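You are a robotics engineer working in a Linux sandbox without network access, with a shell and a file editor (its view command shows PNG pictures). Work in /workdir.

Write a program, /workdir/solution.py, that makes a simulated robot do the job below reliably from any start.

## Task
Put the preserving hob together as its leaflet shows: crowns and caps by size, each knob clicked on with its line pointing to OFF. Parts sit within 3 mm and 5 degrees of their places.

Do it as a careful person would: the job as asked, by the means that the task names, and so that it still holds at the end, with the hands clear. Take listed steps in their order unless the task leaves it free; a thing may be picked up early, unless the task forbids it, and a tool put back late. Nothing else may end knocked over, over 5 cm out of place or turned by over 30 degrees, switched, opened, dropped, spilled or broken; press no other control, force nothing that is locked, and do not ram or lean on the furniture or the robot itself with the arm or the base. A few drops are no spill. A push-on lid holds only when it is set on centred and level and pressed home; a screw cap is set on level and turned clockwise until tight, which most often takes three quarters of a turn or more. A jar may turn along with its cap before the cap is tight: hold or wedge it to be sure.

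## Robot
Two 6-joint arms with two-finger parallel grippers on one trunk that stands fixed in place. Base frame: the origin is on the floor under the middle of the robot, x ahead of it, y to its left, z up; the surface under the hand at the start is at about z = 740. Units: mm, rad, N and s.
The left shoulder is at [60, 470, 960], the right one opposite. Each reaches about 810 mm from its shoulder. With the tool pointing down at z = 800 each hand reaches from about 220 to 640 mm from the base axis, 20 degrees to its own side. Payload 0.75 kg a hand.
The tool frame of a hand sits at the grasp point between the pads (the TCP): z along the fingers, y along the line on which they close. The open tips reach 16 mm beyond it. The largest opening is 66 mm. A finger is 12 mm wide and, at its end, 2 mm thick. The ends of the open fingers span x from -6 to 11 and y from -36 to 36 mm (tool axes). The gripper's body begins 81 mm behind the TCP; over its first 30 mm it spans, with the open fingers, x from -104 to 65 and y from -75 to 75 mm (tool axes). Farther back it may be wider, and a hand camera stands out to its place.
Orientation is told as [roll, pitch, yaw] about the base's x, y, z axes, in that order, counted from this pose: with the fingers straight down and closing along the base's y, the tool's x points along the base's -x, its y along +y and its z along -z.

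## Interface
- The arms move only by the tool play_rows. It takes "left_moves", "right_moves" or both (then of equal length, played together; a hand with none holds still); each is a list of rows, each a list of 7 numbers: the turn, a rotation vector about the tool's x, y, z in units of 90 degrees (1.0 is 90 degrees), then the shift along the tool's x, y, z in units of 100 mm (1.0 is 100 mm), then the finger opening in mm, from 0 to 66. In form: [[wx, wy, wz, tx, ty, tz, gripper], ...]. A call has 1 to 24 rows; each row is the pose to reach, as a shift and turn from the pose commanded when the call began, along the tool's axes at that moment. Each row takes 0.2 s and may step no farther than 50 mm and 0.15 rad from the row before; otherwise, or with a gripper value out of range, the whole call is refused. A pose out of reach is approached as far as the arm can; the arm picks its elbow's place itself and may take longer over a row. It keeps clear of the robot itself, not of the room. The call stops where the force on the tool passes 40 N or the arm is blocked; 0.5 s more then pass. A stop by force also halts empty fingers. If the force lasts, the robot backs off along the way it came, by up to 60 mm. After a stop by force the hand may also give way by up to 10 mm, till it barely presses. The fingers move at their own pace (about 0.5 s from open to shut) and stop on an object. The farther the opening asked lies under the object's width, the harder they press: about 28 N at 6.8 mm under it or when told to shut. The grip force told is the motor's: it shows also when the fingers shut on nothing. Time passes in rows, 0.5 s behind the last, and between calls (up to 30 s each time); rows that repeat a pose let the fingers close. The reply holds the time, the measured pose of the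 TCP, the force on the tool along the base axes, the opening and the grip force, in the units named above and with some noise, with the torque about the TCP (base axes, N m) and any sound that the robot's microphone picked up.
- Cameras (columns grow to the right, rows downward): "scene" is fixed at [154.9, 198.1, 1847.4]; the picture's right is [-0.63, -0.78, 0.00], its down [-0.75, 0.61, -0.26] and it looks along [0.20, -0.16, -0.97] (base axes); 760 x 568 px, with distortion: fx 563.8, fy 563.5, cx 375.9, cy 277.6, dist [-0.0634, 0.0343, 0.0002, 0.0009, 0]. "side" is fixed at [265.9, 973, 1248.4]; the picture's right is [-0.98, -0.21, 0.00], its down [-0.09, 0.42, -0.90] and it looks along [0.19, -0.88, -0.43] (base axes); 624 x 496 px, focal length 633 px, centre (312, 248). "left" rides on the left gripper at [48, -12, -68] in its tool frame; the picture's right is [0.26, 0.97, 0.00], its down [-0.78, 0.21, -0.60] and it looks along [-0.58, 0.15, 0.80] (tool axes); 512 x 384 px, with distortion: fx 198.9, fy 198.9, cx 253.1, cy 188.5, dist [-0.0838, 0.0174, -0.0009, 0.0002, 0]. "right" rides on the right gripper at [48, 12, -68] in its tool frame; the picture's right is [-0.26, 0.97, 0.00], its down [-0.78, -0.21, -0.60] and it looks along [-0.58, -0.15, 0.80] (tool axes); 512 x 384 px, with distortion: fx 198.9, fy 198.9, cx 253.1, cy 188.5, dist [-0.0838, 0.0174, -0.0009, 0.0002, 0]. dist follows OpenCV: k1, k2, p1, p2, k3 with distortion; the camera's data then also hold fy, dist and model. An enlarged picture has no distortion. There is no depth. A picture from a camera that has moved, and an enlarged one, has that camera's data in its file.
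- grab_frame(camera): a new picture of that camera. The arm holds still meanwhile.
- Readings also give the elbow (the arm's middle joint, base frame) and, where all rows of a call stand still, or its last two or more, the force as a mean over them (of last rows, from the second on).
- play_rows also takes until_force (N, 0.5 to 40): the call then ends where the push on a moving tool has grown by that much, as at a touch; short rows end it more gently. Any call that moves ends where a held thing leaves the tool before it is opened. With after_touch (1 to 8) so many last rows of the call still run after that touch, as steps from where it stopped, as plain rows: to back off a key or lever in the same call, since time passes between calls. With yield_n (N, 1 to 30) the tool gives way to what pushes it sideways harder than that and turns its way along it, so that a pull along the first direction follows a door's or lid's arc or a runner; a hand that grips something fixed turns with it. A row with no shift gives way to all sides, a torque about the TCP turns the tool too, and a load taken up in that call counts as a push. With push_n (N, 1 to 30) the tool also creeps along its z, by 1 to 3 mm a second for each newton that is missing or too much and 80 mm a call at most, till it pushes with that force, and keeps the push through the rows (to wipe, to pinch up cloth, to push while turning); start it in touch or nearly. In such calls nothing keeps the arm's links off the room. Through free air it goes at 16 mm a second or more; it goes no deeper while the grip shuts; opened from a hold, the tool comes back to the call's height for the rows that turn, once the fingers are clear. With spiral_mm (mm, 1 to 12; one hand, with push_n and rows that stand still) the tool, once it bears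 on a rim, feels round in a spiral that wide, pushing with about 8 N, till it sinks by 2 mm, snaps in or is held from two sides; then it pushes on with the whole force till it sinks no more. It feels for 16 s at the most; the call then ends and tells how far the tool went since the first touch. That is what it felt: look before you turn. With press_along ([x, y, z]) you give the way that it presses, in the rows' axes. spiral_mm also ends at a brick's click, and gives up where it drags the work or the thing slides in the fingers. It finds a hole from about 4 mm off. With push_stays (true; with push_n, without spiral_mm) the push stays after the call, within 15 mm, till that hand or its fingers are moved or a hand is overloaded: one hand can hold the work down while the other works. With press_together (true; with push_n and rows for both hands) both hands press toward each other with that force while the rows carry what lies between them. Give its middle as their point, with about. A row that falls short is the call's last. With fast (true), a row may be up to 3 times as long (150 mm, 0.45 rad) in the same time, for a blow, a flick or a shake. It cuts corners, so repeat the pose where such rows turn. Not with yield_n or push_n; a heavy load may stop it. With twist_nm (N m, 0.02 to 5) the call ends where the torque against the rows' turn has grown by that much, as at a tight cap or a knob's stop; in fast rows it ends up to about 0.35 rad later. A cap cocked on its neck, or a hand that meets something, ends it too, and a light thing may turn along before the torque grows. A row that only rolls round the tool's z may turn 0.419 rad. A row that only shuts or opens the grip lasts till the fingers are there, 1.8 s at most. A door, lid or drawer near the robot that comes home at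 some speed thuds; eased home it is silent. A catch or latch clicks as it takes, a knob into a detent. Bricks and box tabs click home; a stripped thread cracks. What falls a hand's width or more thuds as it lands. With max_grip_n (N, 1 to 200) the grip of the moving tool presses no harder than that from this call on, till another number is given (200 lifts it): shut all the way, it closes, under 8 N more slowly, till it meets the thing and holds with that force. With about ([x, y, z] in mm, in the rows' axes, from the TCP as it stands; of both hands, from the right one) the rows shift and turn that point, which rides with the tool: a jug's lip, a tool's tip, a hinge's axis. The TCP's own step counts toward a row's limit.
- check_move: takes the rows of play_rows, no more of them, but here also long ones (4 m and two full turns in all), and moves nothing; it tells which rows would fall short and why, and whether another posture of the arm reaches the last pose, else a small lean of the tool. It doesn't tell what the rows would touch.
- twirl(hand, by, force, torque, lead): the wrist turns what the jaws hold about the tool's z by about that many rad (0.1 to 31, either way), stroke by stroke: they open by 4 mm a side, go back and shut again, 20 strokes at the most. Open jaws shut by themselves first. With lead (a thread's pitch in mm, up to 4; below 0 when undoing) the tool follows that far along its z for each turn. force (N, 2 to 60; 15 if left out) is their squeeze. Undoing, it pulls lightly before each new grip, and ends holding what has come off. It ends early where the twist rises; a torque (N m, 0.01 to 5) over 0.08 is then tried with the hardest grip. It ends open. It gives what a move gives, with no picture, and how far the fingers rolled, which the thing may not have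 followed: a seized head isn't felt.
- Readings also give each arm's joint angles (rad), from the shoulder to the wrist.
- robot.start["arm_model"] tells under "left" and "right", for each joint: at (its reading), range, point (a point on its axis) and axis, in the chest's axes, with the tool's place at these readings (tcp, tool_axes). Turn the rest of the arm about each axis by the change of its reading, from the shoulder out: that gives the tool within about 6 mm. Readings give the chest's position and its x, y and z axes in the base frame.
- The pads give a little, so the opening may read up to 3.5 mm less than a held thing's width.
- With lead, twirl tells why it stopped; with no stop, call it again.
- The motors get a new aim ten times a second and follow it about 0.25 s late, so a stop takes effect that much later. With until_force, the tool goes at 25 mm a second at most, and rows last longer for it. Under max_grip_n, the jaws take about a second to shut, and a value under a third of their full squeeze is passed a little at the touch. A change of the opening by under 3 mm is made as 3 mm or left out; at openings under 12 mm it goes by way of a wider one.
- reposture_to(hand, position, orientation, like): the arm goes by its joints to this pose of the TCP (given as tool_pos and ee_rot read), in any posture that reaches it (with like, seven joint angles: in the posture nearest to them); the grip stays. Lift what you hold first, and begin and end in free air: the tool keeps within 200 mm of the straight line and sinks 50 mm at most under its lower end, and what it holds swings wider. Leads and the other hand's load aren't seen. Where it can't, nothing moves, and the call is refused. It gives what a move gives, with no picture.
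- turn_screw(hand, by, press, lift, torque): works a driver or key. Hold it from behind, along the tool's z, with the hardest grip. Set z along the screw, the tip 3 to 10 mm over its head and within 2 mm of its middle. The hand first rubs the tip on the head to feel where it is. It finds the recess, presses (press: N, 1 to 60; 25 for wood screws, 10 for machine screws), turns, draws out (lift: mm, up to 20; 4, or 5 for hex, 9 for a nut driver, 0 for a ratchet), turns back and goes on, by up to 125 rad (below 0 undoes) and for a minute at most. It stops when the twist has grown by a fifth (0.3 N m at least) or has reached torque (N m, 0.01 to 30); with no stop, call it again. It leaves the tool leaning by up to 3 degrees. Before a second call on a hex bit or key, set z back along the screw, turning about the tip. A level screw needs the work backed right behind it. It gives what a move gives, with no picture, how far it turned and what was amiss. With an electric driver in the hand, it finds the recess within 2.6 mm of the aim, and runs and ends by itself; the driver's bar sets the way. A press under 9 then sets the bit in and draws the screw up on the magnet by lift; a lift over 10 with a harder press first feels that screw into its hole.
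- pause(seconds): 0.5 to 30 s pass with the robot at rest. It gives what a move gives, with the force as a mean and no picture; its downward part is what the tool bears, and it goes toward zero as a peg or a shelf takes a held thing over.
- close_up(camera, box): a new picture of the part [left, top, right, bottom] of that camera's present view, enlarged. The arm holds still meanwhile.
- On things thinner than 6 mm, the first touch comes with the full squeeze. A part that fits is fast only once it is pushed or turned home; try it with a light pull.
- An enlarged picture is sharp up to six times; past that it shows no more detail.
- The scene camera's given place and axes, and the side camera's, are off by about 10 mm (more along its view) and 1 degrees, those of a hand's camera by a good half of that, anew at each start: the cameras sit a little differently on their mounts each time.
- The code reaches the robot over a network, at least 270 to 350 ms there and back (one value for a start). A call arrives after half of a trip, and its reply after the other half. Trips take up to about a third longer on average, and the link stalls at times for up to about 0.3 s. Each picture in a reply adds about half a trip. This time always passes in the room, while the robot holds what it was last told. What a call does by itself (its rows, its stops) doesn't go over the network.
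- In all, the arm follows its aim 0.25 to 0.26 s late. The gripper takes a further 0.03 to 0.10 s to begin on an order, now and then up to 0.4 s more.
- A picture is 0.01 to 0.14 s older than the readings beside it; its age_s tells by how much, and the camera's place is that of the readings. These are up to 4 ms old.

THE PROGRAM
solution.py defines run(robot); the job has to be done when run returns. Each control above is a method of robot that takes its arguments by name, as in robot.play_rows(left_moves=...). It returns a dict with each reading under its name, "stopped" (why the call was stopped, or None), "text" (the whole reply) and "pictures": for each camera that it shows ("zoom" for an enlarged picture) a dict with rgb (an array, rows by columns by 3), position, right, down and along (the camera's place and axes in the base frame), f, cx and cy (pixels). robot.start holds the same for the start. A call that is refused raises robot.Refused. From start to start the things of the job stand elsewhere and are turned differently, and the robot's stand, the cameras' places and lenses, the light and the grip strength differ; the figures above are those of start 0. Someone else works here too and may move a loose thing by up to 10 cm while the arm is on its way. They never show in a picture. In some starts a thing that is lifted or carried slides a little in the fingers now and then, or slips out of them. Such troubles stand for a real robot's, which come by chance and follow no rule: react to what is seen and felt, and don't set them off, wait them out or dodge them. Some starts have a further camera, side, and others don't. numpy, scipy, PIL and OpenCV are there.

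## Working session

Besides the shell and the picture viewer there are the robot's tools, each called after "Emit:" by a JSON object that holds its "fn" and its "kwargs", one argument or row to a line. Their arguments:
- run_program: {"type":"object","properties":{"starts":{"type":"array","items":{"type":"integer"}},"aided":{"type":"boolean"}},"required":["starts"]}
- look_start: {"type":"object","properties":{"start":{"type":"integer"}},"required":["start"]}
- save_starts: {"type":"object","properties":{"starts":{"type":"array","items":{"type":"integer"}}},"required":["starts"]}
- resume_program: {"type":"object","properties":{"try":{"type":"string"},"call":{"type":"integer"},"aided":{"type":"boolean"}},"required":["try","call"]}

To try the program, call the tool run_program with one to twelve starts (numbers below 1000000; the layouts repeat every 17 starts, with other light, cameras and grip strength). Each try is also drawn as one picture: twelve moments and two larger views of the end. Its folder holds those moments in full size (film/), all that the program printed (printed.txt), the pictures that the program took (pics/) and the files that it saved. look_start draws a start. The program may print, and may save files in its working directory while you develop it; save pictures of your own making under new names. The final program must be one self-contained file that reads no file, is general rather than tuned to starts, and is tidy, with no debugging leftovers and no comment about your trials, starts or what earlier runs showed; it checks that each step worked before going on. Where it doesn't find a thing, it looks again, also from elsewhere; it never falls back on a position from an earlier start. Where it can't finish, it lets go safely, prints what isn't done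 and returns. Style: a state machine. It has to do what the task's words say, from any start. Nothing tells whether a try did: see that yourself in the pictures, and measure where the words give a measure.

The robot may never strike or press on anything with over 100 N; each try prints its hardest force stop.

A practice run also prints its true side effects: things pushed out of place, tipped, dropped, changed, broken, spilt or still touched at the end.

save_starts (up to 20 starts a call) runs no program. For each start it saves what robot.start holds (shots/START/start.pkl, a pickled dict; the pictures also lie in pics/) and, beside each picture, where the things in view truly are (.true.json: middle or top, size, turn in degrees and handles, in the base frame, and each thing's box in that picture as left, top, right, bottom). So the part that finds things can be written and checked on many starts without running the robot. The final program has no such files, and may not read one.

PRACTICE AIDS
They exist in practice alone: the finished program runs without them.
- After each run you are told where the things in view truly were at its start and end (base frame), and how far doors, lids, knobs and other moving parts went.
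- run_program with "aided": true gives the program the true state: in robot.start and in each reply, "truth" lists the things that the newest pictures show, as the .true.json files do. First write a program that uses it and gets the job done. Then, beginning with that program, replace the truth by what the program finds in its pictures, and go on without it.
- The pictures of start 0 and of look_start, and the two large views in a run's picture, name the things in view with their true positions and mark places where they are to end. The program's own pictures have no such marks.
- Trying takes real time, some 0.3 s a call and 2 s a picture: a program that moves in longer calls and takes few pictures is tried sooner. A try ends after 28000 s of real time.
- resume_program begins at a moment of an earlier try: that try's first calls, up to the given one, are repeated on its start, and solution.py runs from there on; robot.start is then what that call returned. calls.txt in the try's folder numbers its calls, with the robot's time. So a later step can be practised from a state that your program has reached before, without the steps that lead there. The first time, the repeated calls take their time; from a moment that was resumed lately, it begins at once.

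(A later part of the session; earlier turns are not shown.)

Emit:
{"fn": "run_program", "kwargs": {
  "starts": [2,4,5,10,11,15,7,13],
  "aided": true
}}

```text
start 2: the program ran to its end; ended at 1063 s after 731 calls; force stops 0; side effects: none; picture: runs/013_start2/film.png
truly, at the start (base frame, mm): mixer tube middle [396.0, 51.0, 761.0], turned -138.0 degrees; large burner crown middle [612.0, -254.0, 752.0], turned -85.0 degrees; large burner cap middle [384.0, -221.0, 748.0], turned 110.0 degrees; pan support middle [579.0, 290.0, 766.0], turned -77.0 degrees; mixer tube middle [390.0, 124.0, 761.0], turned -143.0 degrees; small burner crown middle [689.0, -322.0, 752.0], turned -60.0 degrees; small burner cap middle [357.0, -327.0, 748.0], turned -113.0 degrees; pan support middle [355.0, 232.0, 766.0], turned -94.0 degrees; mixer tube middle [337.0, 384.0, 761.0], turned 120.0 degrees; medium burner crown middle [475.0, -260.0, 752.0], turned 64.0 degrees; medium burner cap middle [499.0, -377.0, 748.0], turned -90.0 degrees; pan support middle [466.0, 455.0, 766.0], turned -87.0 degrees; hob knob middle [355.0, -29.0, 753.0], turned -95.0 degrees; hob knob middle [414.0, -92.0, 753.0], turned 100.0 degrees; hob knob middle [350.0, -111.0, 753.0], turned 89.0 degrees; preserving hob middle [553.0, 0.0, 773.0], turned -90.0 degrees
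truly, at the end (base frame, mm): mixer tube middle [584.0, 135.0, 783.0], turned -108.0 degrees; large burner crown middle [584.0, 135.0, 800.0], turned -25.0 degrees; large burner cap middle [384.0, -221.0, 748.0], turned 110.0 degrees; pan support middle [579.0, 290.0, 766.0], turned -77.0 degrees; mixer tube middle [583.0, -115.0, 783.0], turned -159.0 degrees; small burner crown middle [584.0, 10.0, 800.0], turned 15.0 degrees; small burner cap middle [357.0, -327.0, 748.0], turned -113.0 degrees; pan support middle [355.0, 232.0, 766.0], turned -94.0 degrees; mixer tube middle [582.0, 10.0, 783.0], turned -75.0 degrees; medium burner crown middle [583.0, -115.0, 800.0], turned -10.0 degrees; medium burner cap middle [584.0, -115.0, 815.0], turned -135.0 degrees; pan support middle [466.0, 455.0, 766.0], turned -87.0 degrees; hob knob middle [355.0, -29.0, 753.0], turned -95.0 degrees; hob knob middle [414.0, -92.0, 753.0], turned 100.0 degrees; hob knob middle [350.0, -111.0, 753.0], turned 89.0 degrees
setback approach small cap 382
setback approach small cap 385
setback approach small cap 397
setback approach small cap 412
setback approach small cap 427
setback approach small cap 442
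setback approach small cap 457
setback approach small cap 472
setback approach small cap 487
setback approach small cap 502
setback approach small cap 517
setback approach small cap 532
setback approach small cap 547
setback approach small cap 562
setback approach small cap 577
setback approach small cap 592
setback approach small cap 607
setback approach small cap 622
setback approach small cap 637
setback approach small cap 652
setback approach small cap 667
setback approach small cap 682
setback approach small cap 697
setback approach small cap 712
setback approach small cap 727
Not done: 1 x large cap not in place.
Not done: 1 x small cap not in place.
Not done: 3 x pan support not in place.
Not done: 3 x knob not in place.
time 1063.0 608 setbacks 25

start 4: the program ran to its end; ended at 270 s after 201 calls; force stops 0; side effects: none; picture: runs/013_start4/film.png
truly, at the start (base frame, mm): mixer tube middle [292.0, 237.0, 761.0], turned -68.0 degrees; large burner crown middle [643.0, -266.0, 752.0], turned -171.0 degrees; large burner cap middle [378.0, -267.0, 748.0], turned -83.0 degrees; pan support middle [674.0, 322.0, 766.0], turned 73.0 degrees; mixer tube middle [370.0, 278.0, 761.0], turned -166.0 degrees; small burner crown middle [547.0, -344.0, 752.0], turned -144.0 degrees; small burner cap middle [372.0, -384.0, 748.0], turned 58.0 degrees; pan support middle [516.0, 320.0, 766.0], turned 7.0 degrees; mixer tube middle [283.0, -240.0, 761.0], turned -108.0 degrees; medium burner crown middle [482.0, -251.0, 752.0], turned -104.0 degrees; medium burner cap middle [448.0, -372.0, 748.0], turned -2.0 degrees; pan support middle [361.0, 464.0, 766.0], turned -13.0 degrees; hob knob middle [361.0, 3.0, 753.0], turned -87.0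 degrees; hob knob middle [317.0, -88.0, 753.0], turned 176.0 degrees; hob knob middle [308.0, -182.0, 753.0], turned -165.0 degrees; preserving hob middle [503.0, 0.0, 773.0], turned -90.0 degrees
truly, at the end (base frame, mm): mixer tube middle [277.0, 265.0, 749.0], turned 56.0 degrees; large burner crown middle [643.0, -266.0, 752.0], turned -171.0 degrees; large burner cap middle [378.0, -267.0, 748.0], turned -83.0 degrees; pan support middle [674.0, 322.0, 766.0], turned 73.0 degrees; mixer tube middle [533.0, 134.0, 783.0], turned 119.0 degrees; small burner crown middle [547.0, -344.0, 752.0], turned -144.0 degrees; small burner cap middle [372.0, -384.0, 748.0], turned 58.0 degrees; pan support middle [516.0, 320.0, 766.0], turned 7.0 degrees; mixer tube middle [534.0, -114.0, 783.0], turned 145.0 degrees; medium burner crown middle [482.0, -251.0, 752.0], turned -104.0 degrees; medium burner cap middle [448.0, -372.0, 748.0], turned -2.0 degrees; pan support middle [361.0, 464.0, 766.0], turned -13.0 degrees; hob knob middle [361.0, 3.0, 753.0], turned -87.0 degrees; hob knob middle [317.0, -88.0, 753.0], turned 176.0 degrees; hob knob middle [308.0, -182.0, 753.0], turned -165.0 degrees
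setback mishap mixer tube 149
setback choose mixer tube 163
setback choose mixer tube 172
setback choose mixer tube 181
setback choose mixer tube 190
setback choose mixer tube 199
Not done: 1 x mixer tube not in place.
Not done: 1 x large crown not in place.
Not done: 1 x small crown not in place.
Not done: 1 x medium crown not in place.
Not done: 1 x large cap not in place.
Not done: 1 x small cap not in place.
Not done: 1 x medium cap not in place.
Not done: 3 x pan support not in place.
Not done: 3 x knob not in place.
time 269.9 213 setbacks 26

start 5: the program ran to its end; ended at 1350 s after 947 calls; force stops 0; side effects: none; picture: runs/013_start5/film.png
truly, at the start (base frame, mm): mixer tube middle [333.0, 336.0, 761.0], turned 47.0 degrees; large burner crown middle [654.0, -277.0, 752.0], turned 139.0 degrees; large burner cap middle [319.0, -223.0, 748.0], turned -89.0 degrees; pan support middle [675.0, 378.0, 766.0], turned 132.0 degrees; mixer tube middle [281.0, 206.0, 761.0], turned -4.0 degrees; small burner crown middle [516.0, -338.0, 752.0], turned -64.0 degrees; small burner cap middle [320.0, -316.0, 748.0], turned -127.0 degrees; pan support middle [461.0, 355.0, 766.0], turned -71.0 degrees; mixer tube middle [333.0, 292.0, 761.0], turned -178.0 degrees; medium burner crown middle [485.0, -261.0, 752.0], turned -83.0 degrees; medium burner cap middle [404.0, -316.0, 748.0], turned 146.0 degrees; pan support middle [382.0, 522.0, 766.0], turned 177.0 degrees; hob knob middle [342.0, 162.0, 753.0], turned 38.0 degrees; hob knob middle [334.0, 57.0, 753.0], turned -143.0 degrees; hob knob middle [352.0, -29.0, 753.0], turned 70.0 degrees; preserving hob middle [503.0, 50.0, 773.0], turned -90.0 degrees
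truly, at the end (base frame, mm): mixer tube middle [534.0, -65.0, 783.0], turned -23.0 degrees; large burner crown middle [534.0, 185.0, 800.0], turned -107.0 degrees; large burner cap middle [534.0, 185.0, 815.0], turned -89.0 degrees; pan support middle [533.0, 60.0, 808.0], turned -180.0 degrees; mixer tube middle [534.0, 184.0, 783.0], turned 12.0 degrees; small burner crown middle [534.0, 59.0, 800.0], turned 0.0 degrees; small burner cap middle [534.0, 59.0, 815.0], turned -79.0 degrees; pan support middle [534.0, 184.0, 808.0], turned -90.0 degrees; mixer tube middle [533.0, 60.0, 783.0], turned 75.0 degrees; medium burner crown middle [534.0, -65.0, 800.0], turned -145.0 degrees; medium burner cap middle [534.0, -64.0, 815.0], turned 85.0 degrees; pan support middle [533.0, -65.0, 808.0], turned 0.0 degrees; hob knob middle [437.0, 60.0, 796.0], turned -90.0 degrees; hob knob middle [437.0, 185.0, 796.0], turned -90.0 degrees; hob knob middle [437.0, -65.0, 796.0], turned -90.0 degrees
setback mishap large crown 351
setback mishap large crown 414
time 1345.9 777 setbacks 2

start 10: the program ran to its end; ended at 1379 s after 1006 calls; force stops 0; side effects: none; picture: runs/013_start10/film.png
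truly, at the start (base frame, mm): mixer tube middle [335.0, 213.0, 761.0], turned 63.0 degrees; large burner crown middle [578.0, -173.0, 752.0], turned -179.0 degrees; large burner cap middle [340.0, -182.0, 748.0], turned 33.0 degrees; pan support middle [646.0, 475.0, 766.0], turned -5.0 degrees; mixer tube middle [416.0, -14.0, 761.0], turned -128.0 degrees; small burner crown middle [618.0, -261.0, 752.0], turned -103.0 degrees; small burner cap middle [385.0, -294.0, 748.0], turned -19.0 degrees; pan support middle [489.0, 389.0, 766.0], turned -79.0 degrees; mixer tube middle [353.0, -19.0, 761.0], turned 178.0 degrees; medium burner crown middle [439.0, -157.0, 752.0], turned -78.0 degrees; medium burner cap middle [461.0, -256.0, 748.0], turned -4.0 degrees; pan support middle [399.0, 555.0, 766.0], turned -14.0 degrees; hob knob middle [382.0, 140.0, 753.0], turned 119.0 degrees; hob knob middle [393.0, 43.0, 753.0], turned 25.0 degrees; hob knob middle [377.0, -82.0, 753.0], turned -59.0 degrees; preserving hob middle [553.0, 100.0, 773.0], turned -90.0 degrees
truly, at the end (base frame, mm): mixer tube middle [583.0, -15.0, 783.0], turned 157.0 degrees; large burner crown middle [584.0, 235.0, 800.0], turned -88.0 degrees; large burner cap middle [585.0, 235.0, 815.0], turned 93.0 degrees; pan support middle [584.0, 109.0, 808.0], turned 0.0 degrees; mixer tube middle [583.0, 110.0, 783.0], turned -127.0 degrees; small burner crown middle [584.0, 110.0, 800.0], turned -71.0 degrees; small burner cap middle [584.0, 109.0, 815.0], turned 68.0 degrees; pan support middle [584.0, -15.0, 808.0], turned 0.0 degrees; mixer tube middle [583.0, 235.0, 783.0], turned -150.0 degrees; medium burner crown middle [584.0, -15.0, 800.0], turned -31.0 degrees; medium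 burner cap middle [584.0, -15.0, 815.0], turned 101.0 degrees; pan support middle [584.0, 235.0, 808.0], turned 0.0 degrees; hob knob middle [487.0, 235.0, 796.0], turned -91.0 degrees; hob knob middle [487.0, 110.0, 796.0], turned -90.0 degrees; hob knob middle [487.0, -15.0, 796.0], turned -90.0 degrees
setback approach small crown 334
setback mishap pan support 737
time 1374.0 815 setbacks 2

start 11: the program ran to its end; ended at 7007 s after 4498 calls; force stops 0; side effects: none; picture: runs/013_start11/film.png
truly, at the start (base frame, mm): mixer tube middle [390.0, 292.0, 761.0], turned 131.0 degrees; large burner crown middle [683.0, -186.0, 752.0], turned 80.0 degrees; large burner cap middle [381.0, -205.0, 748.0], turned 95.0 degrees; pan support middle [399.0, 390.0, 766.0], turned -92.0 degrees; mixer tube middle [344.0, 175.0, 761.0], turned -23.0 degrees; small burner crown middle [631.0, -263.0, 752.0], turned -73.0 degrees; small burner cap middle [367.0, -287.0, 748.0], turned 171.0 degrees; pan support middle [755.0, 514.0, 766.0], turned -125.0 degrees; mixer tube middle [408.0, 208.0, 761.0], turned -155.0 degrees; medium burner crown middle [566.0, -183.0, 752.0], turned -90.0 degrees; medium burner cap middle [508.0, -268.0, 748.0], turned -4.0 degrees; pan support middle [507.0, 531.0, 766.0], turned 175.0 degrees; hob knob middle [400.0, 87.0, 753.0], turned -156.0 degrees; hob knob middle [407.0, 16.0, 753.0], turned -150.0 degrees; hob knob middle [412.0, -125.0, 753.0], turned 173.0 degrees; preserving hob middle [553.0, 100.0, 773.0], turned -90.0 degrees
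truly, at the end (base frame, mm): mixer tube middle [584.0, -16.0, 783.0], turned 23.0 degrees; large burner crown middle [584.0, 235.0, 800.0], turned 76.0 degrees; large burner cap middle [585.0, 234.0, 815.0], turned 140.0 degrees; pan support middle [584.0, 110.0, 808.0], turned 0.0 degrees; mixer tube middle [584.0, 109.0, 783.0], turned 67.0 degrees; small burner crown middle [583.0, 109.0, 800.0], turned -59.0 degrees; small burner cap middle [583.0, 108.0, 815.0], turned -174.0 degrees; pan support middle [583.0, -15.0, 808.0], turned 0.0 degrees; mixer tube middle [584.0, 234.0, 783.0], turned 171.0 degrees; medium burner crown middle [584.0, -15.0, 800.0], turned -46.0 degrees; medium burner cap middle [584.0, -14.0, 815.0], turned 101.0 degrees; pan support middle [584.0, 235.0, 808.0], turned -180.0 degrees; hob knob middle [487.0, 235.0, 796.0], turned -91.0 degrees; hob knob middle [487.0, 110.0, 796.0], turned -90.0 degrees; hob knob middle [487.0, -15.0, 796.0], turned -90.0 degrees
setback back_off knob 876
setback back_off knob 1025
setback back_off knob 1178
setback back_off knob 1327
setback back_off knob 1474
setback back_off knob 1624
setback back_off knob 1776
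setback back_off knob 1931
setback back_off knob 2084
setback back_off knob 2236
setback back_off knob 2385
setback back_off knob 2536
setback back_off knob 2687
setback back_off knob 2839
setback back_off knob 2991
setback back_off knob 3139
setback back_off knob 3284
setback back_off knob 3438
setback back_off knob 3581
setback back_off knob 3722
setback back_off knob 3869
setback back_off knob 4015
setback back_off knob 4167
setback back_off knob 4301
time 7002.8 4023 setbacks 24

start 15: the program ran to its end; ended at 1193 s after 841 calls; force stops 0; side effects: none; picture: runs/013_start15/film.png
truly, at the start (base frame, mm): mixer tube middle [390.0, 1.0, 761.0], turned -92.0 degrees; large burner crown middle [549.0, -278.0, 752.0], turned -69.0 degrees; large burner cap middle [338.0, -338.0, 748.0], turned -104.0 degrees; pan support middle [598.0, 305.0, 766.0], turned -172.0 degrees; mixer tube middle [387.0, -208.0, 761.0], turned -9.0 degrees; small burner crown middle [712.0, -345.0, 752.0], turned -74.0 degrees; small burner cap middle [431.0, -357.0, 748.0], turned -85.0 degrees; pan support middle [443.0, 295.0, 766.0], turned 164.0 degrees; mixer tube middle [412.0, 57.0, 761.0], turned 103.0 degrees; medium burner crown middle [448.0, -282.0, 752.0], turned -54.0 degrees; medium burner cap middle [506.0, -389.0, 748.0], turned -75.0 degrees; pan support middle [655.0, 446.0, 766.0], turned -91.0 degrees; hob knob middle [323.0, -7.0, 753.0], turned -90.0 degrees; hob knob middle [413.0, -57.0, 753.0], turned -115.0 degrees; hob knob middle [416.0, -146.0, 753.0], turned 106.0 degrees; preserving hob middle [553.0, 0.0, 773.0], turned -90.0 degrees
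truly, at the end (base frame, mm): mixer tube middle [584.0, -115.0, 783.0], turned -125.0 degrees; large burner crown middle [583.0, 135.0, 800.0], turned -62.0 degrees; large burner cap middle [584.0, 135.0, 815.0], turned -35.0 degrees; pan support middle [584.0, 11.0, 808.0], turned -90.0 degrees; mixer tube middle [583.0, 10.0, 783.0], turned -113.0 degrees; small burner crown middle [583.0, 10.0, 800.0], turned -66.0 degrees; small burner cap middle [583.0, 10.0, 815.0], turned -155.0 degrees; pan support middle [584.0, -115.0, 808.0], turned 0.0 degrees; mixer tube middle [583.0, 136.0, 783.0], turned 118.0 degrees; medium burner crown middle [584.0, -114.0, 800.0], turned 4.0 degrees; medium burner cap middle [584.0, -114.0, 815.0], turned -122.0 degrees; pan support middle [583.0, 135.0, 808.0], turned -90.0 degrees; hob knob middle [487.0, 135.0, 796.0], turned -90.0 degrees; hob knob middle [487.0, -115.0, 796.0], turned -89.0 degrees; hob knob middle [487.0, 10.0, 796.0], turned -90.0 degrees
time 1189.1 718 setbacks 0

start 7: the program ran to its end; ended at 291 s after 185 calls; force stops 0; side effects: none; picture: runs/013_start7/film.png
truly, at the start (base frame, mm): mixer tube middle [681.0, 168.0, 761.0], turned 96.0 degrees; large burner crown middle [608.0, -275.0, 752.0], turned -90.0 degrees; large burner cap middle [447.0, -251.0, 748.0], turned 178.0 degrees; pan support middle [749.0, 356.0, 766.0], turned 124.0 degrees; mixer tube middle [336.0, 21.0, 761.0], turned -2.0 degrees; small burner crown middle [758.0, -305.0, 752.0], turned 142.0 degrees; small burner cap middle [359.0, -311.0, 748.0], turned -77.0 degrees; pan support middle [461.0, 319.0, 766.0], turned -87.0 degrees; mixer tube middle [336.0, 258.0, 761.0],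 turned -111.0 degrees; medium burner crown middle [526.0, -281.0, 752.0], turned -24.0 degrees; medium burner cap middle [519.0, -389.0, 748.0], turned -92.0 degrees; pan support middle [446.0, 451.0, 766.0], turned 4.0 degrees; hob knob middle [391.0, -14.0, 753.0], turned -11.0 degrees; hob knob middle [377.0, -93.0, 753.0], turned 60.0 degrees; hob knob middle [339.0, -201.0, 753.0], turned 109.0 degrees; preserving hob middle [553.0, 0.0, 773.0], turned -90.0 degrees
truly, at the end (base frame, mm): mixer tube middle [583.0, 10.0, 783.0], turned 67.0 degrees; large burner crown middle [608.0, -275.0, 752.0], turned -90.0 degrees; large burner cap middle [447.0, -251.0, 748.0], turned 178.0 degrees; pan support middle [749.0, 356.0, 766.0], turned 124.0 degrees; mixer tube middle [341.0, 54.0, 749.0], turned -9.0 degrees; small burner crown middle [758.0, -305.0, 752.0], turned 142.0 degrees; small burner cap middle [359.0, -311.0, 748.0], turned -77.0 degrees; pan support middle [461.0, 319.0, 766.0], turned -87.0 degrees; mixer tube middle [583.0, 135.0, 783.0], turned 163.0 degrees; medium burner crown middle [526.0, -281.0, 752.0], turned -24.0 degrees; medium burner cap middle [519.0, -389.0, 748.0], turned -92.0 degrees; pan support middle [446.0, 451.0, 766.0], turned 4.0 degrees; hob knob middle [391.0, -14.0, 753.0], turned -11.0 degrees; hob knob middle [377.0, -93.0, 753.0], turned 60.0 degrees; hob knob middle [339.0, -201.0, 753.0], turned 109.0 degrees
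setback mishap mixer tube 61
setback choose mixer tube 155
setback choose mixer tube 162
setback choose mixer tube 169
setback choose mixer tube 176
setback choose mixer tube 183
Not done: 1 x mixer tube not in place.
Not done: 1 x large crown not in place.
Not done: 1 x small crown not in place.
Not done: 1 x medium crown not in place.
Not done: 1 x large cap not in place.
Not done: 1 x small cap not in place.
Not done: 1 x medium cap not in place.
Not done: 3 x pan support not in place.
Not done: 3 x knob not in place.
time 290.7 211 setbacks 26

start 13: the program ran to its end; ended at 1305 s after 955 calls; force stops 0; side effects: none; picture: runs/013_start13/film.png
truly, at the start (base frame, mm): mixer tube middle [498.0, 368.0, 761.0], turned 47.0 degrees; large burner crown middle [641.0, -251.0, 752.0], turned -117.0 degrees; large burner cap middle [341.0, -199.0, 748.0], turned -140.0 degrees; pan support middle [701.0, 363.0, 766.0], turned 29.0 degrees; mixer tube middle [307.0, 214.0, 761.0], turned -178.0 degrees; small burner crown middle [603.0, -342.0, 752.0], turned 31.0 degrees; small burner cap middle [348.0, -297.0, 748.0], turned 50.0 degrees; pan support middle [338.0, 394.0, 766.0], turned -109.0 degrees; mixer tube middle [646.0, 102.0, 761.0], turned 166.0 degrees; medium burner crown middle [485.0, -209.0, 752.0], turned 35.0 degrees; medium burner cap middle [472.0, -309.0, 748.0], turned -59.0 degrees; pan support middle [505.0, 497.0, 766.0], turned -85.0 degrees; hob knob middle [336.0, 122.0, 753.0], turned -99.0 degrees; hob knob middle [322.0, 46.0, 753.0], turned 49.0 degrees; hob knob middle [348.0, -84.0, 753.0], turned 141.0 degrees; preserving hob middle [503.0, 50.0, 773.0], turned -90.0 degrees
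truly, at the end (base frame, mm): mixer tube middle [533.0, 185.0, 783.0], turned 38.0 degrees; large burner crown middle [534.0, 185.0, 800.0], turned -24.0 degrees; large burner cap middle [535.0, 185.0, 815.0], turned -92.0 degrees; pan support middle [534.0, -64.0, 808.0], turned 180.0 degrees; mixer tube middle [533.0, 60.0, 783.0], turned 93.0 degrees; small burner crown middle [534.0, 59.0, 800.0], turned 88.0 degrees; small burner cap middle [534.0, 59.0, 815.0], turned 101.0 degrees; pan support middle [534.0, 59.0, 808.0], turned 180.0 degrees; mixer tube middle [533.0, -65.0, 783.0], turned 138.0 degrees; medium burner crown middle [533.0, -65.0, 800.0], turned 25.0 degrees; medium burner cap middle [533.0, -65.0, 815.0], turned 42.0 degrees; pan support middle [534.0, 184.0, 808.0], turned -90.0 degrees; hob knob middle [437.0, 185.0, 796.0], turned -90.0 degrees; hob knob middle [437.0, 60.0, 796.0], turned -90.0 degrees; hob knob middle [437.0, -65.0, 796.0], turned -90.0 degrees
setback approach medium crown 219
time 1299.3 783 setbacks 1
```

```bash
cd /workdir/runs; grep -n "" 013_start2/log.txt | awk -F: '1' | sed -n '/\[37[0-9] /,/\[41[3-9] /p' | cut -c1-260 | head -70
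```

```text
373:[373 559s 337r] choose 
374:[373 559s 339r] approach small cap right tilt 40 from [ 367.8 -325.1  740. ] to [593.9  12.  807. ] seat 0 cost 7.2
375:      mv 375 d [ 329.5 -130.3    0. ] miss [ 0.9  0.8 -2.5 -0.1 -0.2  0. ] F [-5.7 -5.8 -0.8] w 59.8 
376:      mv 376 d [  -0.9   -0.8 -183.7] miss [ 0.6  0.   0.7  0.3 -0.1 -0.3] F [1.8 0.7 3.3] w 59.8 
377:    stand #68 pic379 small cap share 0.71 n 40 x [-0.4 -0.4  2.3 -0.1 -0.1  0. ] doubt [0.3 0.1 0.2 0.4 0.5 0. ] lean 0.1
378:      mv 379 d [ -1.    0.4 -26.3] miss [-0.5 -0.8 -0.8 -0.   0.4 -0.1] F [-4.5 -5.8  4. ] w 59.8 
379:    fallen? small cap [242.7 121.5] 30 share 0.77 n 43 at [ 367.2 -325.   741.7] lean 3
380:    stand #69 pic383 small cap share 0.79 n 44 x [ 0.2  0.3  0.2  0.3 -0.1  0. ] doubt [0.1 0.4 0.3 0.6 0.5 0. ] lean 2.2
381:    SETBACK 1 in approach -> choose
382:[382 579s 345r] choose 
383:[382 579s 346r] approach small cap right tilt 38 from [ 367.4 -324.6  742. ] to [593.9  12.  807. ] seat 0 cost 6.8
384:      mv 383 d [ 0.   0.  29.2] miss [ 1.3  1.1 -0.3  0.1 -0.4 -0. ] F [ 3.7  1.6 -6.1] w 59.8 
385:      mv 385 d [-1.4  3.7  0.3] miss [168.1  33.   -4.1  -0.2  -1.6 -83.5] F [ 7.5  3.6 -5.9] w 59.8 
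386:    SETBACK 2 in approach -> survey
387:[385 589s 348r] survey 
388:      mv 386 d [  0.   -0.  182.8] miss [  44.6 -162.5   -0.8   -2.5   -0.6  -84. ] F [ 0.9 -1.3 -5.2] w 59.8 
389:      mv 387 d [-539.7  252.     0.8] miss [ 587.8 -208.1  -10.9    6.3  -44.9 -170. ] F [-2.1 -0.7 -1.2] w 59.8 
390:      mv 389 d [ 0.  -0.  10.9] miss [-276.   -66.2   51.4    7.1  -23.5  -75.2] F [7.4 2.3 1.9] w 59.8 
391:    loose 8 seated 7
392:[396 599s 357r] choose 
393:[396 599s 358r] approach small cap right tilt 40 from [ 367.8 -325.1  740. ] to [593.9  12.  807. ] seat 0 cost 7.2
394:      mv 397 d [ 16.1 147.3   0. ] miss [ -17.  -147.8   -0.2   11.6  -32.2  -63.1] F [6.9 2.9 1.4] w 59.8 
395:    SETBACK 3 in approach -> survey
396:[397 607s 359r] survey 
397:      mv 399 d [-310.8  274.8    0. ] miss [ 383.5 -285.6   -2.6    0.4   26.4  151.4] F [-7.5  0.4 -3.7] w 59.8 
398:      mv 401 d [-383.5  285.6    0. ] miss [ 287.6 -245.1   -2.4   -3.9   18.6  106.1] F [4.6 2.2 1.5] w 59.8 
399:      mv 403 d [-287.6  245.1    0. ] miss [ 332.3 -260.    -3.3    1.3   15.5  140. ] F [-6.8  0.  -3. ] w 59.8 
400:    loose 8 seated 7
401:[410 618s 368r] choose 
402:[410 618s 369r] approach small cap right tilt 40 from [ 367.8 -325.1  740. ] to [593.9  12.  807. ] seat 0 cost 7.2
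403:      mv 412 d [ -4.5 133.    0. ] miss [-45.3 -95.6  -1.9  24.4 -24.6 -65.7] F [1.  1.2 0.9] w 59.8 
404:    SETBACK 4 in approach -> survey
405:[412 628s 371r] survey 
406:      mv 414 d [-282.5  222.6    0. ] miss [ 341.5 -250.4   -2.4    2.2   12.4  147.8] F [-8.3  0.1 -4.8] w 59.8 
407:      mv 416 d [-341.5  250.4    0. ] miss [ 276.5 -217.2    0.7   -0.     9.2  112.1] F [-3.6  0.8 -2.1] w 59.8 
408:      mv 418 d [-276.5  217.2    0. ] miss [ 307.  -234.7   -1.5    1.6    7.7  134.7] F [-6.4  0.8 -2.5] w 59.8 
409:    loose 8 seated 7
410:[425 639s 380r] choose 
411:[425 639s 381r] approach small cap right tilt 40 from [ 367.8 -325.1  740. ] to [593.9  12.  807. ] seat 0 cost 7.2
412:      mv 427 d [ 20.8 107.7   0. ] miss [-54.  -76.6   0.6  29.2 -23.2 -65.8] F [ 0.  -0.2 -0.9] w 59.8 
413:    SETBACK 5 in approach -> survey
414:[427 648s 382r] survey 
415:      mv 429 d [-273.8  203.6    0. ] miss [ 331.1 -235.7   -1.9    1.6    7.2  149.4] F [-7.1 -0.7 -2.8] w 59.8 
416:      mv 431 d [-331.1  235.7    0. ] miss [ 267.  -198.9    1.5   -0.     5.3  109.7] F [1.3 1.8 0.1] w 59.8 
417:      mv 433 d [-267.   198.9    0. ] miss [ 305.1 -226.1   -1.1    1.5    4.4  142.6] F [-6.7  0.2 -3.1] w 59.8 
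418:    loose 8 seated 7
419:[440 659s 392r] choose 
420:[440 659s 394r] approach small cap right tilt 40 from [ 367.8 -325.1  740. ] to [593.9  12.  807. ] seat 0 cost 7.2
421:      mv 442 d [22.7 99.1  0. ] miss [-68.6 -65.1   0.9  32.3 -22.3 -64.3] F [0.5 0.4 1. ] w 59.8 
422:    SETBACK 6 in approach -> survey
423:[442 669s 395r] survey 
424:      mv 444 d [-259.2  192.2    0. ] miss [ 314.8 -225.3   -2.     1.3    4.9  151.1] F [-6.7  0.2 -2.6] w 59.8 
425:      mv 446 d [-314.8  225.3    0. ] miss [ 253.1 -189.9    1.6   -0.1    3.4  112.4] F [-1.1  1.8 -0.7] w 59.8 
426:      mv 448 d [-253.1  189.9    0. ] miss [ 278.7 -214.1   -1.3    1.     3.2  138.5] F [-6.9  0.2 -3. ] w 59.8 
427:    loose 8 seated 7
428:[455 680s 404r] choose 
429:[455 680s 405r] approach small cap right tilt 40 from [ 367.8 -325.1  740. ] to [593.9  12.  807. ] seat 0 cost 7.2
430:      mv 457 d [49.2 87.1  0. ] miss [-81.3 -65.8  -0.3  32.  -21.3 -64.4] F [-5.1 -0.8 -4. ] w 59.8 
431:    SETBACK 7 in approach -> survey
432:[457 689s 407r] survey 
433:      mv 459 d [-246.5  192.9    0. ] miss [ 303.8 -226.3   -1.5    2.     4.8  151.2] F [-7.6  0.  -2.5] w 59.8 
434:      mv 461 d [-303.8  226.3    0. ] miss [ 244.4 -187.7    1.7    0.3    3.6  113. ] F [2.1 2.1 0. ] w 59.8 
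435:      mv 463 d [-244.4  187.7    0. ] miss [ 270.2 -212.7   -1.     1.2    3.   139.3] F [-4.9  1.3 -1.5] w 59.8 
436:    loose 8 seated 7
437:[470 700s 415r] choose 
438:[470 700s 417r] approach small cap right tilt 40 from [ 367.8 -325.1  740. ] to [593.9  12.  807. ] seat 0 cost 7.2
439:      mv 472 d [57.7 85.7  0. ] miss [-89.  -63.9  -0.   32.2 -20.8 -63.8] F [-3.3 -0.8 -1.8] w 59.8 
440:    SETBACK 8 in approach -> survey
441:[472 709s 418r] survey 
442:      mv 474 d [-238.8  190.9    0. ] miss [ 295.8 -224.5   -1.9    2.2    4.8  152.2] F [-6.1 -0.2 -4.8] w 59.8 
```

```bash
cd /workdir/runs; sed -n '/^\[13[0-9] /,/^\[17[3-9] /p' 013_start4/log.txt | cut -c1-230 | head -60; echo; sed -n '/^\[5[0-9] /,/^\[7[3-9] /p' 013_start7/log.txt | cut -c1-230 | head -50
```

```text
[135 181s 124r] choose 
[135 181s 124r] approach mixer tube left tilt 29 from [288.8 249.3 740. ] to [526.4  17.1 762. ] seat 1 cost 3.2
      mv 136 d [247.3  52.3   0. ] miss [-0.5  0.3 -1.9  0.5  0.1 -0.3] F [-6.4  3.1 -2.6] w 37.1 
      mv 137 d [   0.5   -0.3 -160.9] miss [ 2.8 -1.8  1.1 -0.2 -0.2  0.2] F [ 0.6 -0.9  3.5] w 37.1 
    stand #18 pic140 mixer tube share 0.81 n 115 x [ 1.1  1.4  2.1 -0.2  0.5  0. ] doubt [0.2 0.1 0.4 0.2 0.3 0. ] lean 0.5
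      mv 140 d [ -2.7  -0.1 -26.9] miss [ 0.4 -0.5  0.2 -0.   0.1  0.2] F [0.5 0.6 4.1] w 37.1 
    stand #19 pic143 mixer tube share 0.83 n 125 x [ 0.1 -0.2  0.1 -0.1  0.3 -0. ] doubt [0.2 0.1 0.3 0.2 0.3 0. ] lean 0.8
[142 195s 129r] grasp 
      mv 143 d [ -0.7   0.4 -14. ] miss [ 0.5 -0.1  0.  -0.1 -0.3  0.2] F [ 1.4 -0.6  3.9] w 37.1 
      mv 144 d [ -0.5   0.1 -18.8] miss [-0.   0.5  0.7  0.1 -0.1 -0.1] F [-5.6  3.   3.7] w 37.1 
      mv 146 d [-0.1 -0.2 19.3] miss [-1.4  0.3 -0.6 -0.   0.2 -0.5] F [-0.7  0.3 -7.2] w 18.7 
    held #20 pic149 mixer tube share 1.00 n 70 x [ 0.1  0.3 -0.1  0.5  0.7 -0.3] doubt [0.3 0.2 0.7 1.2 0.9 2. ] w 18.7 lean 1.6
[148 202s 133r] transport 
    STOP 149 play_rows stopped in row 3 (left hand): the held thing left the tool; the commanded pose is now the measured one
      mv 149 d [ 0.   0.  52.1] miss [ 0.1 -0.5  0.2 -0.2  0.  -0.3] F [ 0.9 -1.3  1. ] w 0.0 
[149 205s 134r] mishap 
    SETBACK 1 in mishap -> let_go
[149 205s 134r] let_go 
      mv 151 d [ 0.  0. 35.] miss [ 1.2 -1.   4.3 -0.4 -0.9  0.1] F [ 0.8  0.3 -5.3] w 37.1 
[151 209s 135r] survey 
      mv 153 d [  0.    0.  101.3] miss [-2.7  1.9 -4.   0.6  0.7 -0.1] F [ 0.5 -0.5 -5.5] w 37.1 
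      mv 154 d [-243.6  -48.7    4. ] miss [-0.2  0.2  0.9  0.   0.4  0.1] F [ 2.2 -4.3 -0.7] w 37.1 
    fallen? mixer tube [515.  808.5] 61 share 0.93 n 130 at [293.5 268.2 749.7] lean 88
    loose 13 seated 2
[163 215s 146r] choose 
    SETBACK 6 in choose -> survey
[163 215s 150r] survey 
    loose 13 seated 2
[172 215s 161r] choose 
    SETBACK 11 in choose -> survey
[172 215s 168r] survey 
    loose 13 seated 2
[181 215s 179r] choose 
    SETBACK 16 in choose -> survey
[181 215s 185r] survey 
    loose 13 seated 2
[190 215s 193r] choose 
    SETBACK 21 in choose -> survey
[190 215s 197r] survey 
    loose 13 seated 2
[199 215s 207r] choose 
    SETBACK 26 in choose -> give_up
[199 215s 211r] give_up 
      mv 201 d [ 0.  0. 35.] miss [ 0.7  0.4 -1.8 -0.  -0.1  0.1] F [ 0.8  0.1 -4.5] w 37.1 

[54 91s 55r] grasp 
      mv 55 d [ -0.3  -0.2 -15.1] miss [-1.3  0.6 -1.5  0.1  0.1  0. ] F [-4.8  8.7  2. ] w 37.0 
      mv 56 d [  1.3  -0.6 -17.5] miss [-0.4 -0.3 -0.8  0.   0.1 -0.1] F [-4.9  7.9  3.5] w 37.0 
      mv 58 d [-0.   0.4 21. ] miss [-0.6  0.7 -3.6  0.3  0.3  0.2] F [-0.6 -2.3 -6.1] w 19.6 
    held #2 pic61 mixer tube share 0.87 n 99 x [-0.2  0.1 -0.7  0.1  1.   0. ] doubt [0.3 0.1 0.5 0.7 0.7 2.2] w 19.6 lean 1.8
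[60 99s 59r] transport 
    STOP 61 play_rows stopped in row 3 (left hand): the held thing left the tool; the commanded pose is now the measured one
      mv 61 d [-0.   0.  54.9] miss [ 0.2  1.3  0.2 -0.1 -0.1  0.1] F [-0.3  2.  -0.2] w 0.0 
[61 102s 60r] mishap 
    SETBACK 1 in mishap -> let_go
[61 102s 60r] let_go 
      mv 63 d [-0.  0. 35.] miss [ 2.8 -2.9 11.6 -1.3 -0.9 -0. ] F [-0.2 -0.4 -4.9] w 37.0 
[63 106s 61r] survey 
      mv 65 d [ 0.  -0.  98.9] miss [-1.9  1.3 -8.   0.8  0.6 -0.2] F [-0.8  0.  -4.8] w 37.0 
      mv 66 d [-291.2  158.4    8. ] miss [ 1.1 -1.8  0.3  0.1  0.  -0.1] F [ 0.2 -7.5  1.2] w 37.0 
    fallen? mixer tube [847. 734.] 35 share 0.82 n 115 at [331.2  54.1 747.6] lean 97
    loose 15 seated 0
[73 113s 71r] choose 
```

```bash
cd /workdir/runs; sed -n '380,392p' 013_start2/calls.txt | cut -c1-600; cd ../dev; cat t16.py; python3 t16.py 013_start2 376 392
```

```text
380 579.0 s grab_frame
381 579.6 s close_up
382 580.3 s close_up
383 583.3 s play_rows
384 587.6 s play_rows
385 588.6 s play_rows
386 592.7 s play_rows
387 595.0 s play_rows
388 598.1 s play_rows
389 599.2 s play_rows
390 599.7 s grab_frame
391 600.3 s close_up
392 600.9 s close_up
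from lib import *
np.set_printoptions(precision=3)
M=pickle.load(open('/workdir/runs/'+sys.argv[1]+'/dbg.pkl','rb'))['moves']
for m in M:
    if int(sys.argv[2])<=m['n']<=int(sys.argv[3]): print(m['n'],m['state'][0],'want',m['want'][1:5],'q',m['q'][1:5],'cmd',m['cmd'][1:5],m['free'])
376 approach want [-0.839  1.654 -0.516  1.337] q [-0.842  1.653 -0.513  1.336] cmd [-0.845  1.651 -0.517  1.339] True
379 approach want [-0.774  1.651 -0.524  1.287] q [-0.772  1.649 -0.52   1.29 ] cmd [-0.778  1.637 -0.529  1.291] True
383 approach want [-0.843  1.651 -0.51   1.35 ] q [-0.841  1.647 -0.513  1.348] cmd [-0.866  1.638 -0.515  1.355] True
385 approach want [-1.014  1.96   0.813  1.   ] q [-0.929  1.822 -0.818  0.037] cmd [-1.038  1.96   0.807  1.006] True
386 survey want [-1.278  1.617 -0.014  0.588] q [-0.923  1.104 -0.714  1.377] cmd [-1.313  1.606 -0.017  0.594] True
387 survey want [-1.634  1.87  -0.016  1.367] q [-0.377  0.074 -0.552  1.924] cmd [-1.654  1.87  -0.02   1.374] True
389 survey want [-0.522  0.322 -0.541  1.786] q [-1.519  1.631 -0.352  1.682] cmd [-0.562  0.322 -0.544  1.789] True
```

```bash
cd /workdir/runs; sed -n '/^\[8[0-9][0-9] /,/^\[9[0-9][0-9] /p' 013_start11/log.txt | grep -v "^      mv" | cut -c1-230 | head -90
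```

```text
[819 1204s 669r] back_off 
[820 1206s 671r] align 
    held #140 pic823 knob share 0.89 n 63 x [ 0.   0.   0.  -0.1 -0.  -0.1] doubt [0.2 0.1 0.5 0.5 0.7 1. ] w 10.8 lean 1.0
    hob #141 pic823 hob share 0.70 n 86 x [-0.6 -0.5 -0.3 -0.1 -0.4  0.5] doubt [0.5 1.  0.4 0.5 0.4 0.1] [ 0.1 -0.7  0.4  0.1 -0.4 -0.5]
    OFF [ 1.2 -1.  24.9 -0.1 -0.6 -0. ] TRUTH off [ 2.  -2.  25.7] tilt 0 yaw -91.0
[822 1206s 672r] lower 
[847 1250s 697r] back_off 
[848 1252s 699r] align 
    held #142 pic851 knob share 0.86 n 61 x [-0.  -0.  -0.   0.   0.2  0. ] doubt [0.2 0.1 0.5 0.5 0.7 0.9] w 10.8 lean 1.0
    hob #143 pic851 hob share 0.72 n 89 x [-0.5 -0.3 -0.3 -0.2 -0.5  0.4] doubt [0.4 1.  0.4 0.5 0.4 0.1] [ 0.2 -0.4  0.3  0.2 -0.4 -0.4]
    OFF [ 1.8 -0.5 25.6 -0.4 -0.5  0.1] TRUTH off [ 3.  -1.  26.7] tilt 0 yaw -91.0
[850 1252s 700r] lower 
[875 1295s 719r] back_off 
    SETBACK 1 in back_off -> replan
[876 1297s 721r] replan 
[876 1297s 722r] transport 
[879 1306s 725r] align 
    held #144 pic882 knob share 0.94 n 64 x [-0.  -0.  -0.  -0.   0.2 -0. ] doubt [0.2 0.1 0.4 0.5 0.7 0.9] w 10.8 lean 0.8
    hob #145 pic882 hob share 0.83 n 69 x [ 0.8 -0.8  0.6 -0.   0.2 -0.1] doubt [0.6 0.8 1.1 0.4 0.3 0.3] [-0.9  0.4 -0.1  0.1  0.   0.1]
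    OFF [ 8.8  1.  25.9  0.2 -0.9 -0.4] TRUTH off [ 5. -7. 26.] tilt 1 yaw -151.0
[881 1306s 726r] lower 
[886 1315s 730r] release 
[888 1320s 731r] survey 
    loose 3 seated 12
[897 1326s 738r] choose 
[897 1326s 738r] approach knob left tilt 0 from [351.8  85.3 740. ] to [478.1 260.7 782.3] seat 0 cost 0.2
    stand #146 pic902 knob share 0.85 n 93 x [ 0.6 -0.5 -0.8  0.   0.   0.2] doubt [0.1 0.1 0.3 0.4 0.5 0.8] lean 0.0
    stand #147 pic905 knob share 0.85 n 92 x [ 0.   0.3  0.1  0.  -0.2  0.4] doubt [0.1 0.1 0.3 0.4 0.4 0.7] lean 0.2
[904 1338s 742r] grasp 
```

```bash
cd /workdir/runs; grep -n "approach knob" 013_start11/log.txt | cut -c1-150 | head -60;  sed -n '/^\[822 /,/^\[850 /p' 013_start11/log.txt | cut -c1-230 | head -60
```

```text
768:[751 1092s 608r] approach knob left tilt 0 from [391.  112.8 740. ] to [478.1 260.7 782.3] seat 0 cost 0.2
931:[897 1326s 738r] approach knob left tilt 0 from [351.8  85.3 740. ] to [478.1 260.7 782.3] seat 0 cost 0.2
1097:[1046 1559s 857r] approach knob left tilt 0 from [352.1  85.1 740. ] to [478.1 260.7 782.3] seat 0 cost 0.2
1267:[1199 1800s 987r] approach knob left tilt 0 from [351.   87.6 740. ] to [478.1 260.7 782.3] seat 0 cost 0.2
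1433:[1348 2035s 1110r] approach knob left tilt 0 from [353.3  86.1 740. ] to [478.1 260.7 782.3] seat 0 cost 0.2
1597:[1495 2267s 1237r] approach knob left tilt 0 from [352.3  87.8 740. ] to [478.1 260.7 782.3] seat 0 cost 0.2
1764:[1645 2504s 1360r] approach knob left tilt 0 from [351.5  85.3 740. ] to [478.1 260.7 782.3] seat 0 cost 0.2
1933:[1797 2744s 1488r] approach knob left tilt 0 from [351.9  86.5 740. ] to [478.1 260.7 782.3] seat 0 cost 0.2
2105:[1952 2990s 1620r] approach knob left tilt 0 from [351.7  85.2 740. ] to [478.1 260.7 782.3] seat 0 cost 0.2
2275:[2105 3226s 1758r] approach knob left tilt 0 from [351.9  86.9 740. ] to [478.1 260.7 782.3] seat 0 cost 0.2
2443:[2256 3463s 1904r] approach knob left tilt 0 from [353.1  85.7 740. ] to [478.1 260.7 782.3] seat 0 cost 0.2
2610:[2406 3699s 2054r] approach knob left tilt 0 from [353.6  86.6 740. ] to [478.1 260.7 782.3] seat 0 cost 0.2
2778:[2557 3938s 2193r] approach knob left tilt 0 from [350.7  87.4 740. ] to [478.1 260.7 782.3] seat 0 cost 0.2
2946:[2708 4176s 2318r] approach knob left tilt 0 from [353.   84.8 740. ] to [478.1 260.7 782.3] seat 0 cost 0.2
3115:[2860 4416s 2465r] approach knob left tilt 0 from [352.5  87.3 740. ] to [478.1 260.7 782.3] seat 0 cost 0.2
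3284:[3012 4658s 2614r] approach knob left tilt 0 from [352.1  85.7 740. ] to [478.1 260.7 782.3] seat 0 cost 0.2
3448:[3159 4889s 2758r] approach knob left tilt 0 from [351.   87.9 740. ] to [478.1 260.7 782.3] seat 0 cost 0.2
3611:[3305 5121s 2891r] approach knob left tilt 0 from [351.4  88.6 740. ] to [478.1 260.7 782.3] seat 0 cost 0.2
3782:[3459 5366s 3038r] approach knob left tilt 0 from [352.   88.3 740. ] to [478.1 260.7 782.3] seat 0 cost 0.2
3941:[3601 5595s 3167r] approach knob left tilt 0 from [350.9  87.7 740. ] to [478.1 260.7 782.3] seat 0 cost 0.2
4099:[3742 5822s 3299r] approach knob left tilt 0 from [352.3  87.2 740. ] to [478.1 260.7 782.3] seat 0 cost 0.2
4263:[3889 6053s 3437r] approach knob left tilt 0 from [351.9  87.  740. ] to [478.1 260.7 782.3] seat 0 cost 0.2
4427:[4036 6287s 3577r] approach knob left tilt 0 from [352.  85. 740.] to [478.1 260.7 782.3] seat 0 cost 0.2
4596:[4188 6526s 3714r] approach knob left tilt 0 from [351.6  86.2 740. ] to [478.1 260.7 782.3] seat 0 cost 0.2
4747:[4322 6745s 3855r] approach knob left tilt 0 from [351.2  87.6 740. ] to [478.1 260.7 782.3] seat 0 cost 0.2
4837:[4405 6873s 3936r] approach knob left tilt 8 from [398.5  42.  740. ] to [478.5 135.7 782.3] seat 1 cost 0.4
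4888:[4453 6937s 3974r] approach knob right tilt 23 from [404.5 -99.4 740. ] to [478.9  10.7 782.3] seat 2 cost 2.1
[822 1206s 672r] lower 
      mv 823 d [-0.5  0.9 -3.6] miss [ 1.9 -1.7  0.1 -0.3 -0.6  0. ] F [-10.8   5.6   2.8] w 10.8 h 21.0  off [ 3.  -2.  21.7] tilt 1 yaw -91.0
      mv 824 d [-1.9  1.7 -5.6] miss [ 2.6 -2.2 -0.2 -0.3 -0.6 -0. ] F [-0.4  0.9  2.4] w 10.8 h 15.3  off [ 4.  -3.  15.7] tilt 1 yaw -91.0
      mv 825 d [-2.6  2.2  0.2] miss [ 1.8 -2.1  0.2 -0.3 -0.5 -0. ] F [11.3 -7.2 -2.8] w 10.8 h 15.7  off [ 3.  -3.  16.7] tilt 0 yaw -91.0
      mv 826 d [-1.8  2.1 -0.2] miss [ 2.2 -1.9  0.6 -0.3 -0.7 -0. ] F [ 8.9 -4.7 -2.6] w 10.8 h 16.1  off [ 4.  -2.  16.7] tilt 1 yaw -91.0
      mv 827 d [-2.2  1.9 -9.1] miss [ 4.1 -2.5  4.4 -0.6 -1.1  0. ] F [-0.8 -0.4  9. ] w 10.8 h 11.4  off [ 5.  -4.  11.7] tilt 1 yaw -91.0
      mv 828 d [-4.1  2.5  6. ] miss [ 2.  -1.  -0.8 -0.3 -0.5  0. ] F [ 0.5 -1.4 -5.1] w 10.8 h 16.5  off [ 3.  -2.  17.7] tilt 0 yaw -91.0
      mv 829 d [-2.   1.  -1.7] miss [ 2.4 -1.5  1.3 -0.4 -0.6  0. ] F [-7.   3.4  2.3] w 10.8 h 16.1  off [ 4.  -2.  16.7] tilt 1 yaw -91.0
      mv 830 d [-2.4  1.5 -1.3] miss [ 2.5 -1.5  1.2 -0.4 -0.6  0. ] F [-7.4  3.5  1.8] w 10.8 h 16.0  off [ 4.  -2.  16.7] tilt 1 yaw -91.0
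      mv 831 d [-2.5  1.5 -1.2] miss [ 2.6 -1.5  1.2 -0.5 -0.7  0. ] F [-5.9  2.3  1.4] w 10.8 h 16.0  off [ 4.  -2.  16.7] tilt 1 yaw -91.0
      mv 832 d [-2.6  1.5 -9.7] miss [ 5.  -1.9  5.1 -0.4 -1.1 -0.1] F [-3.4  1.8  9. ] w 10.8 h 11.5  off [ 6.  -3.  11.7] tilt 1 yaw -91.0
      mv 833 d [-5.   1.9  6. ] miss [ 2.7 -1.1 -0.9 -0.2 -0.7 -0.1] F [10.7 -7.1 -4. ] w 10.8 h 16.5  off [ 4.  -2.  17.7] tilt 1 yaw -91.0
      mv 834 d [-3.   0.6 -1.6] miss [ 2.  -0.2 -1.  -0.1 -0.4 -0.1] F [-3.6  1.3  2.1] w 10.8 h 13.9  off [ 3.  -1.  14.7] tilt 0 yaw -91.0
      mv 835 d [-2.   0.2  1. ] miss [ 2.  -0.6  0.1 -0.3 -0.5  0. ] F [12.1 -6.9 -3.1] w 10.8 h 15.0  off [ 3.  -2.  15.7] tilt 0 yaw -91.0
      mv 836 d [-2.   0.6 -0.1] miss [ 1.9 -0.5  0.1 -0.3 -0.5  0. ] F [11.1 -5.8 -2.9] w 10.8 h 15.0  off [ 3.  -2.  15.7] tilt 0 yaw -91.0
      mv 837 d [-1.9  0.5 -8.6] miss [ 4.8 -1.8  4.8 -0.7 -1.2  0.3] F [-3.3  0.8  8.1] w 10.8 h 11.3  off [ 6.  -3.  11.7] tilt 1 yaw -91.0
      mv 838 d [-4.5  2.3  6. ] miss [ 3.  -0.8  0.1 -0.3 -0.8  0.2] F [ 3.  -1.6 -6. ] w 10.8 h 17.3  off [ 4.  -1.  17.7] tilt 1 yaw -91.0
      mv 839 d [-2.5  0.8 -2.6] miss [ 2.3 -1.2  1.6 -0.4 -0.8 -0.1] F [-7.5  4.2  2.5] w 10.8 h 16.3  off [ 4.  -2.  16.7] tilt 1 yaw -91.0
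      mv 840 d [-2.3  1.2 -1.6] miss [ 2.4 -1.5 -0.6 -0.3 -0.4 -0.1] F [-11.5   5.8   1.7] w 10.8 h 14.1  off [ 4.  -2.  14.7] tilt 0 yaw -91.0
      mv 841 d [-2.4  1.5  0.6] miss [ 2.8 -1.1  0.1 -0.2 -0.7 -0.2] F [13.  -6.2 -3.5] w 10.8 h 14.8  off [ 5.  -2.  15.7] tilt 0 yaw -91.0
      mv 842 d [-2.8  1.1 -8.6] miss [ 4.7 -2.4  5.1 -0.6 -1.2  0.1] F [ 3.1 -1.7  9.5] w 10.8 h 11.4  off [ 6.  -3.  11.7] tilt 1 yaw -91.0
      mv 843 d [-5.2  2.4  6. ] miss [ 1.8 -0.8 -2.  -0.2 -0.4  0.3] F [ 8.3 -4.5 -4.6] w 10.8 h 15.3  off [ 3.  -1.  16.7] tilt 0 yaw -91.0
      mv 844 d [-2.1  1.2 -0.5] miss [ 2.7 -1.1  0.9 -0.3 -0.8  0.2] F [11.4 -6.7 -2.9] w 10.8 h 15.7  off [ 4.  -1.  16.7] tilt 1 yaw -91.0
      mv 845 d [-2.7  1.1 -0.9] miss [ 0.2  0.  -2.3  0.1  0.   0. ] F [-9.7  4.7  2.4] w 10.8 h 12.6  off [ 1.  -0.  13.7] tilt 0 yaw -91.0
      mv 846 d [-0.2 -0.   2.3] miss [ 2.4 -0.9  1.8 -0.3 -0.8 -0.1] F [12.8 -5.9 -3. ] w 10.8 h 16.6  off [ 4.  -1.  17.7] tilt 1 yaw -91.0
      mv 847 d [ -2.4   0.9 -10.3] miss [ 3.9 -2.3  5.  -0.6 -1.  -0.3] F [-1.7  0.6  8.9] w 10.8 h 11.4  off [ 5.  -3.  11.7] tilt 1 yaw -92.0
[847 1250s 697r] back_off 
      mv 848 d [-3.7  1.8 14.6] miss [ 1.4 -0.3 -0.7 -0.4 -0.6  0.2] F [ 0.3  0.8 -6.4] w 10.8 
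[848 1252s 699r] align 
    held #142 pic851 knob share 0.86 n 61 x [-0.  -0.  -0.   0.   0.2  0. ] doubt [0.2 0.1 0.5 0.5 0.7 0.9] w 10.8 lean 1.0
    hob #143 pic851 hob share 0.72 n 89 x [-0.5 -0.3 -0.3 -0.2 -0.5  0.4] doubt [0.4 1.  0.4 0.5 0.4 0.1] [ 0.2 -0.4  0.3  0.2 -0.4 -0.4]
    OFF [ 1.8 -0.5 25.6 -0.4 -0.5  0.1] TRUTH off [ 3.  -1.  26.7] tilt 0 yaw -91.0
[850 1252s 700r] lower 
```

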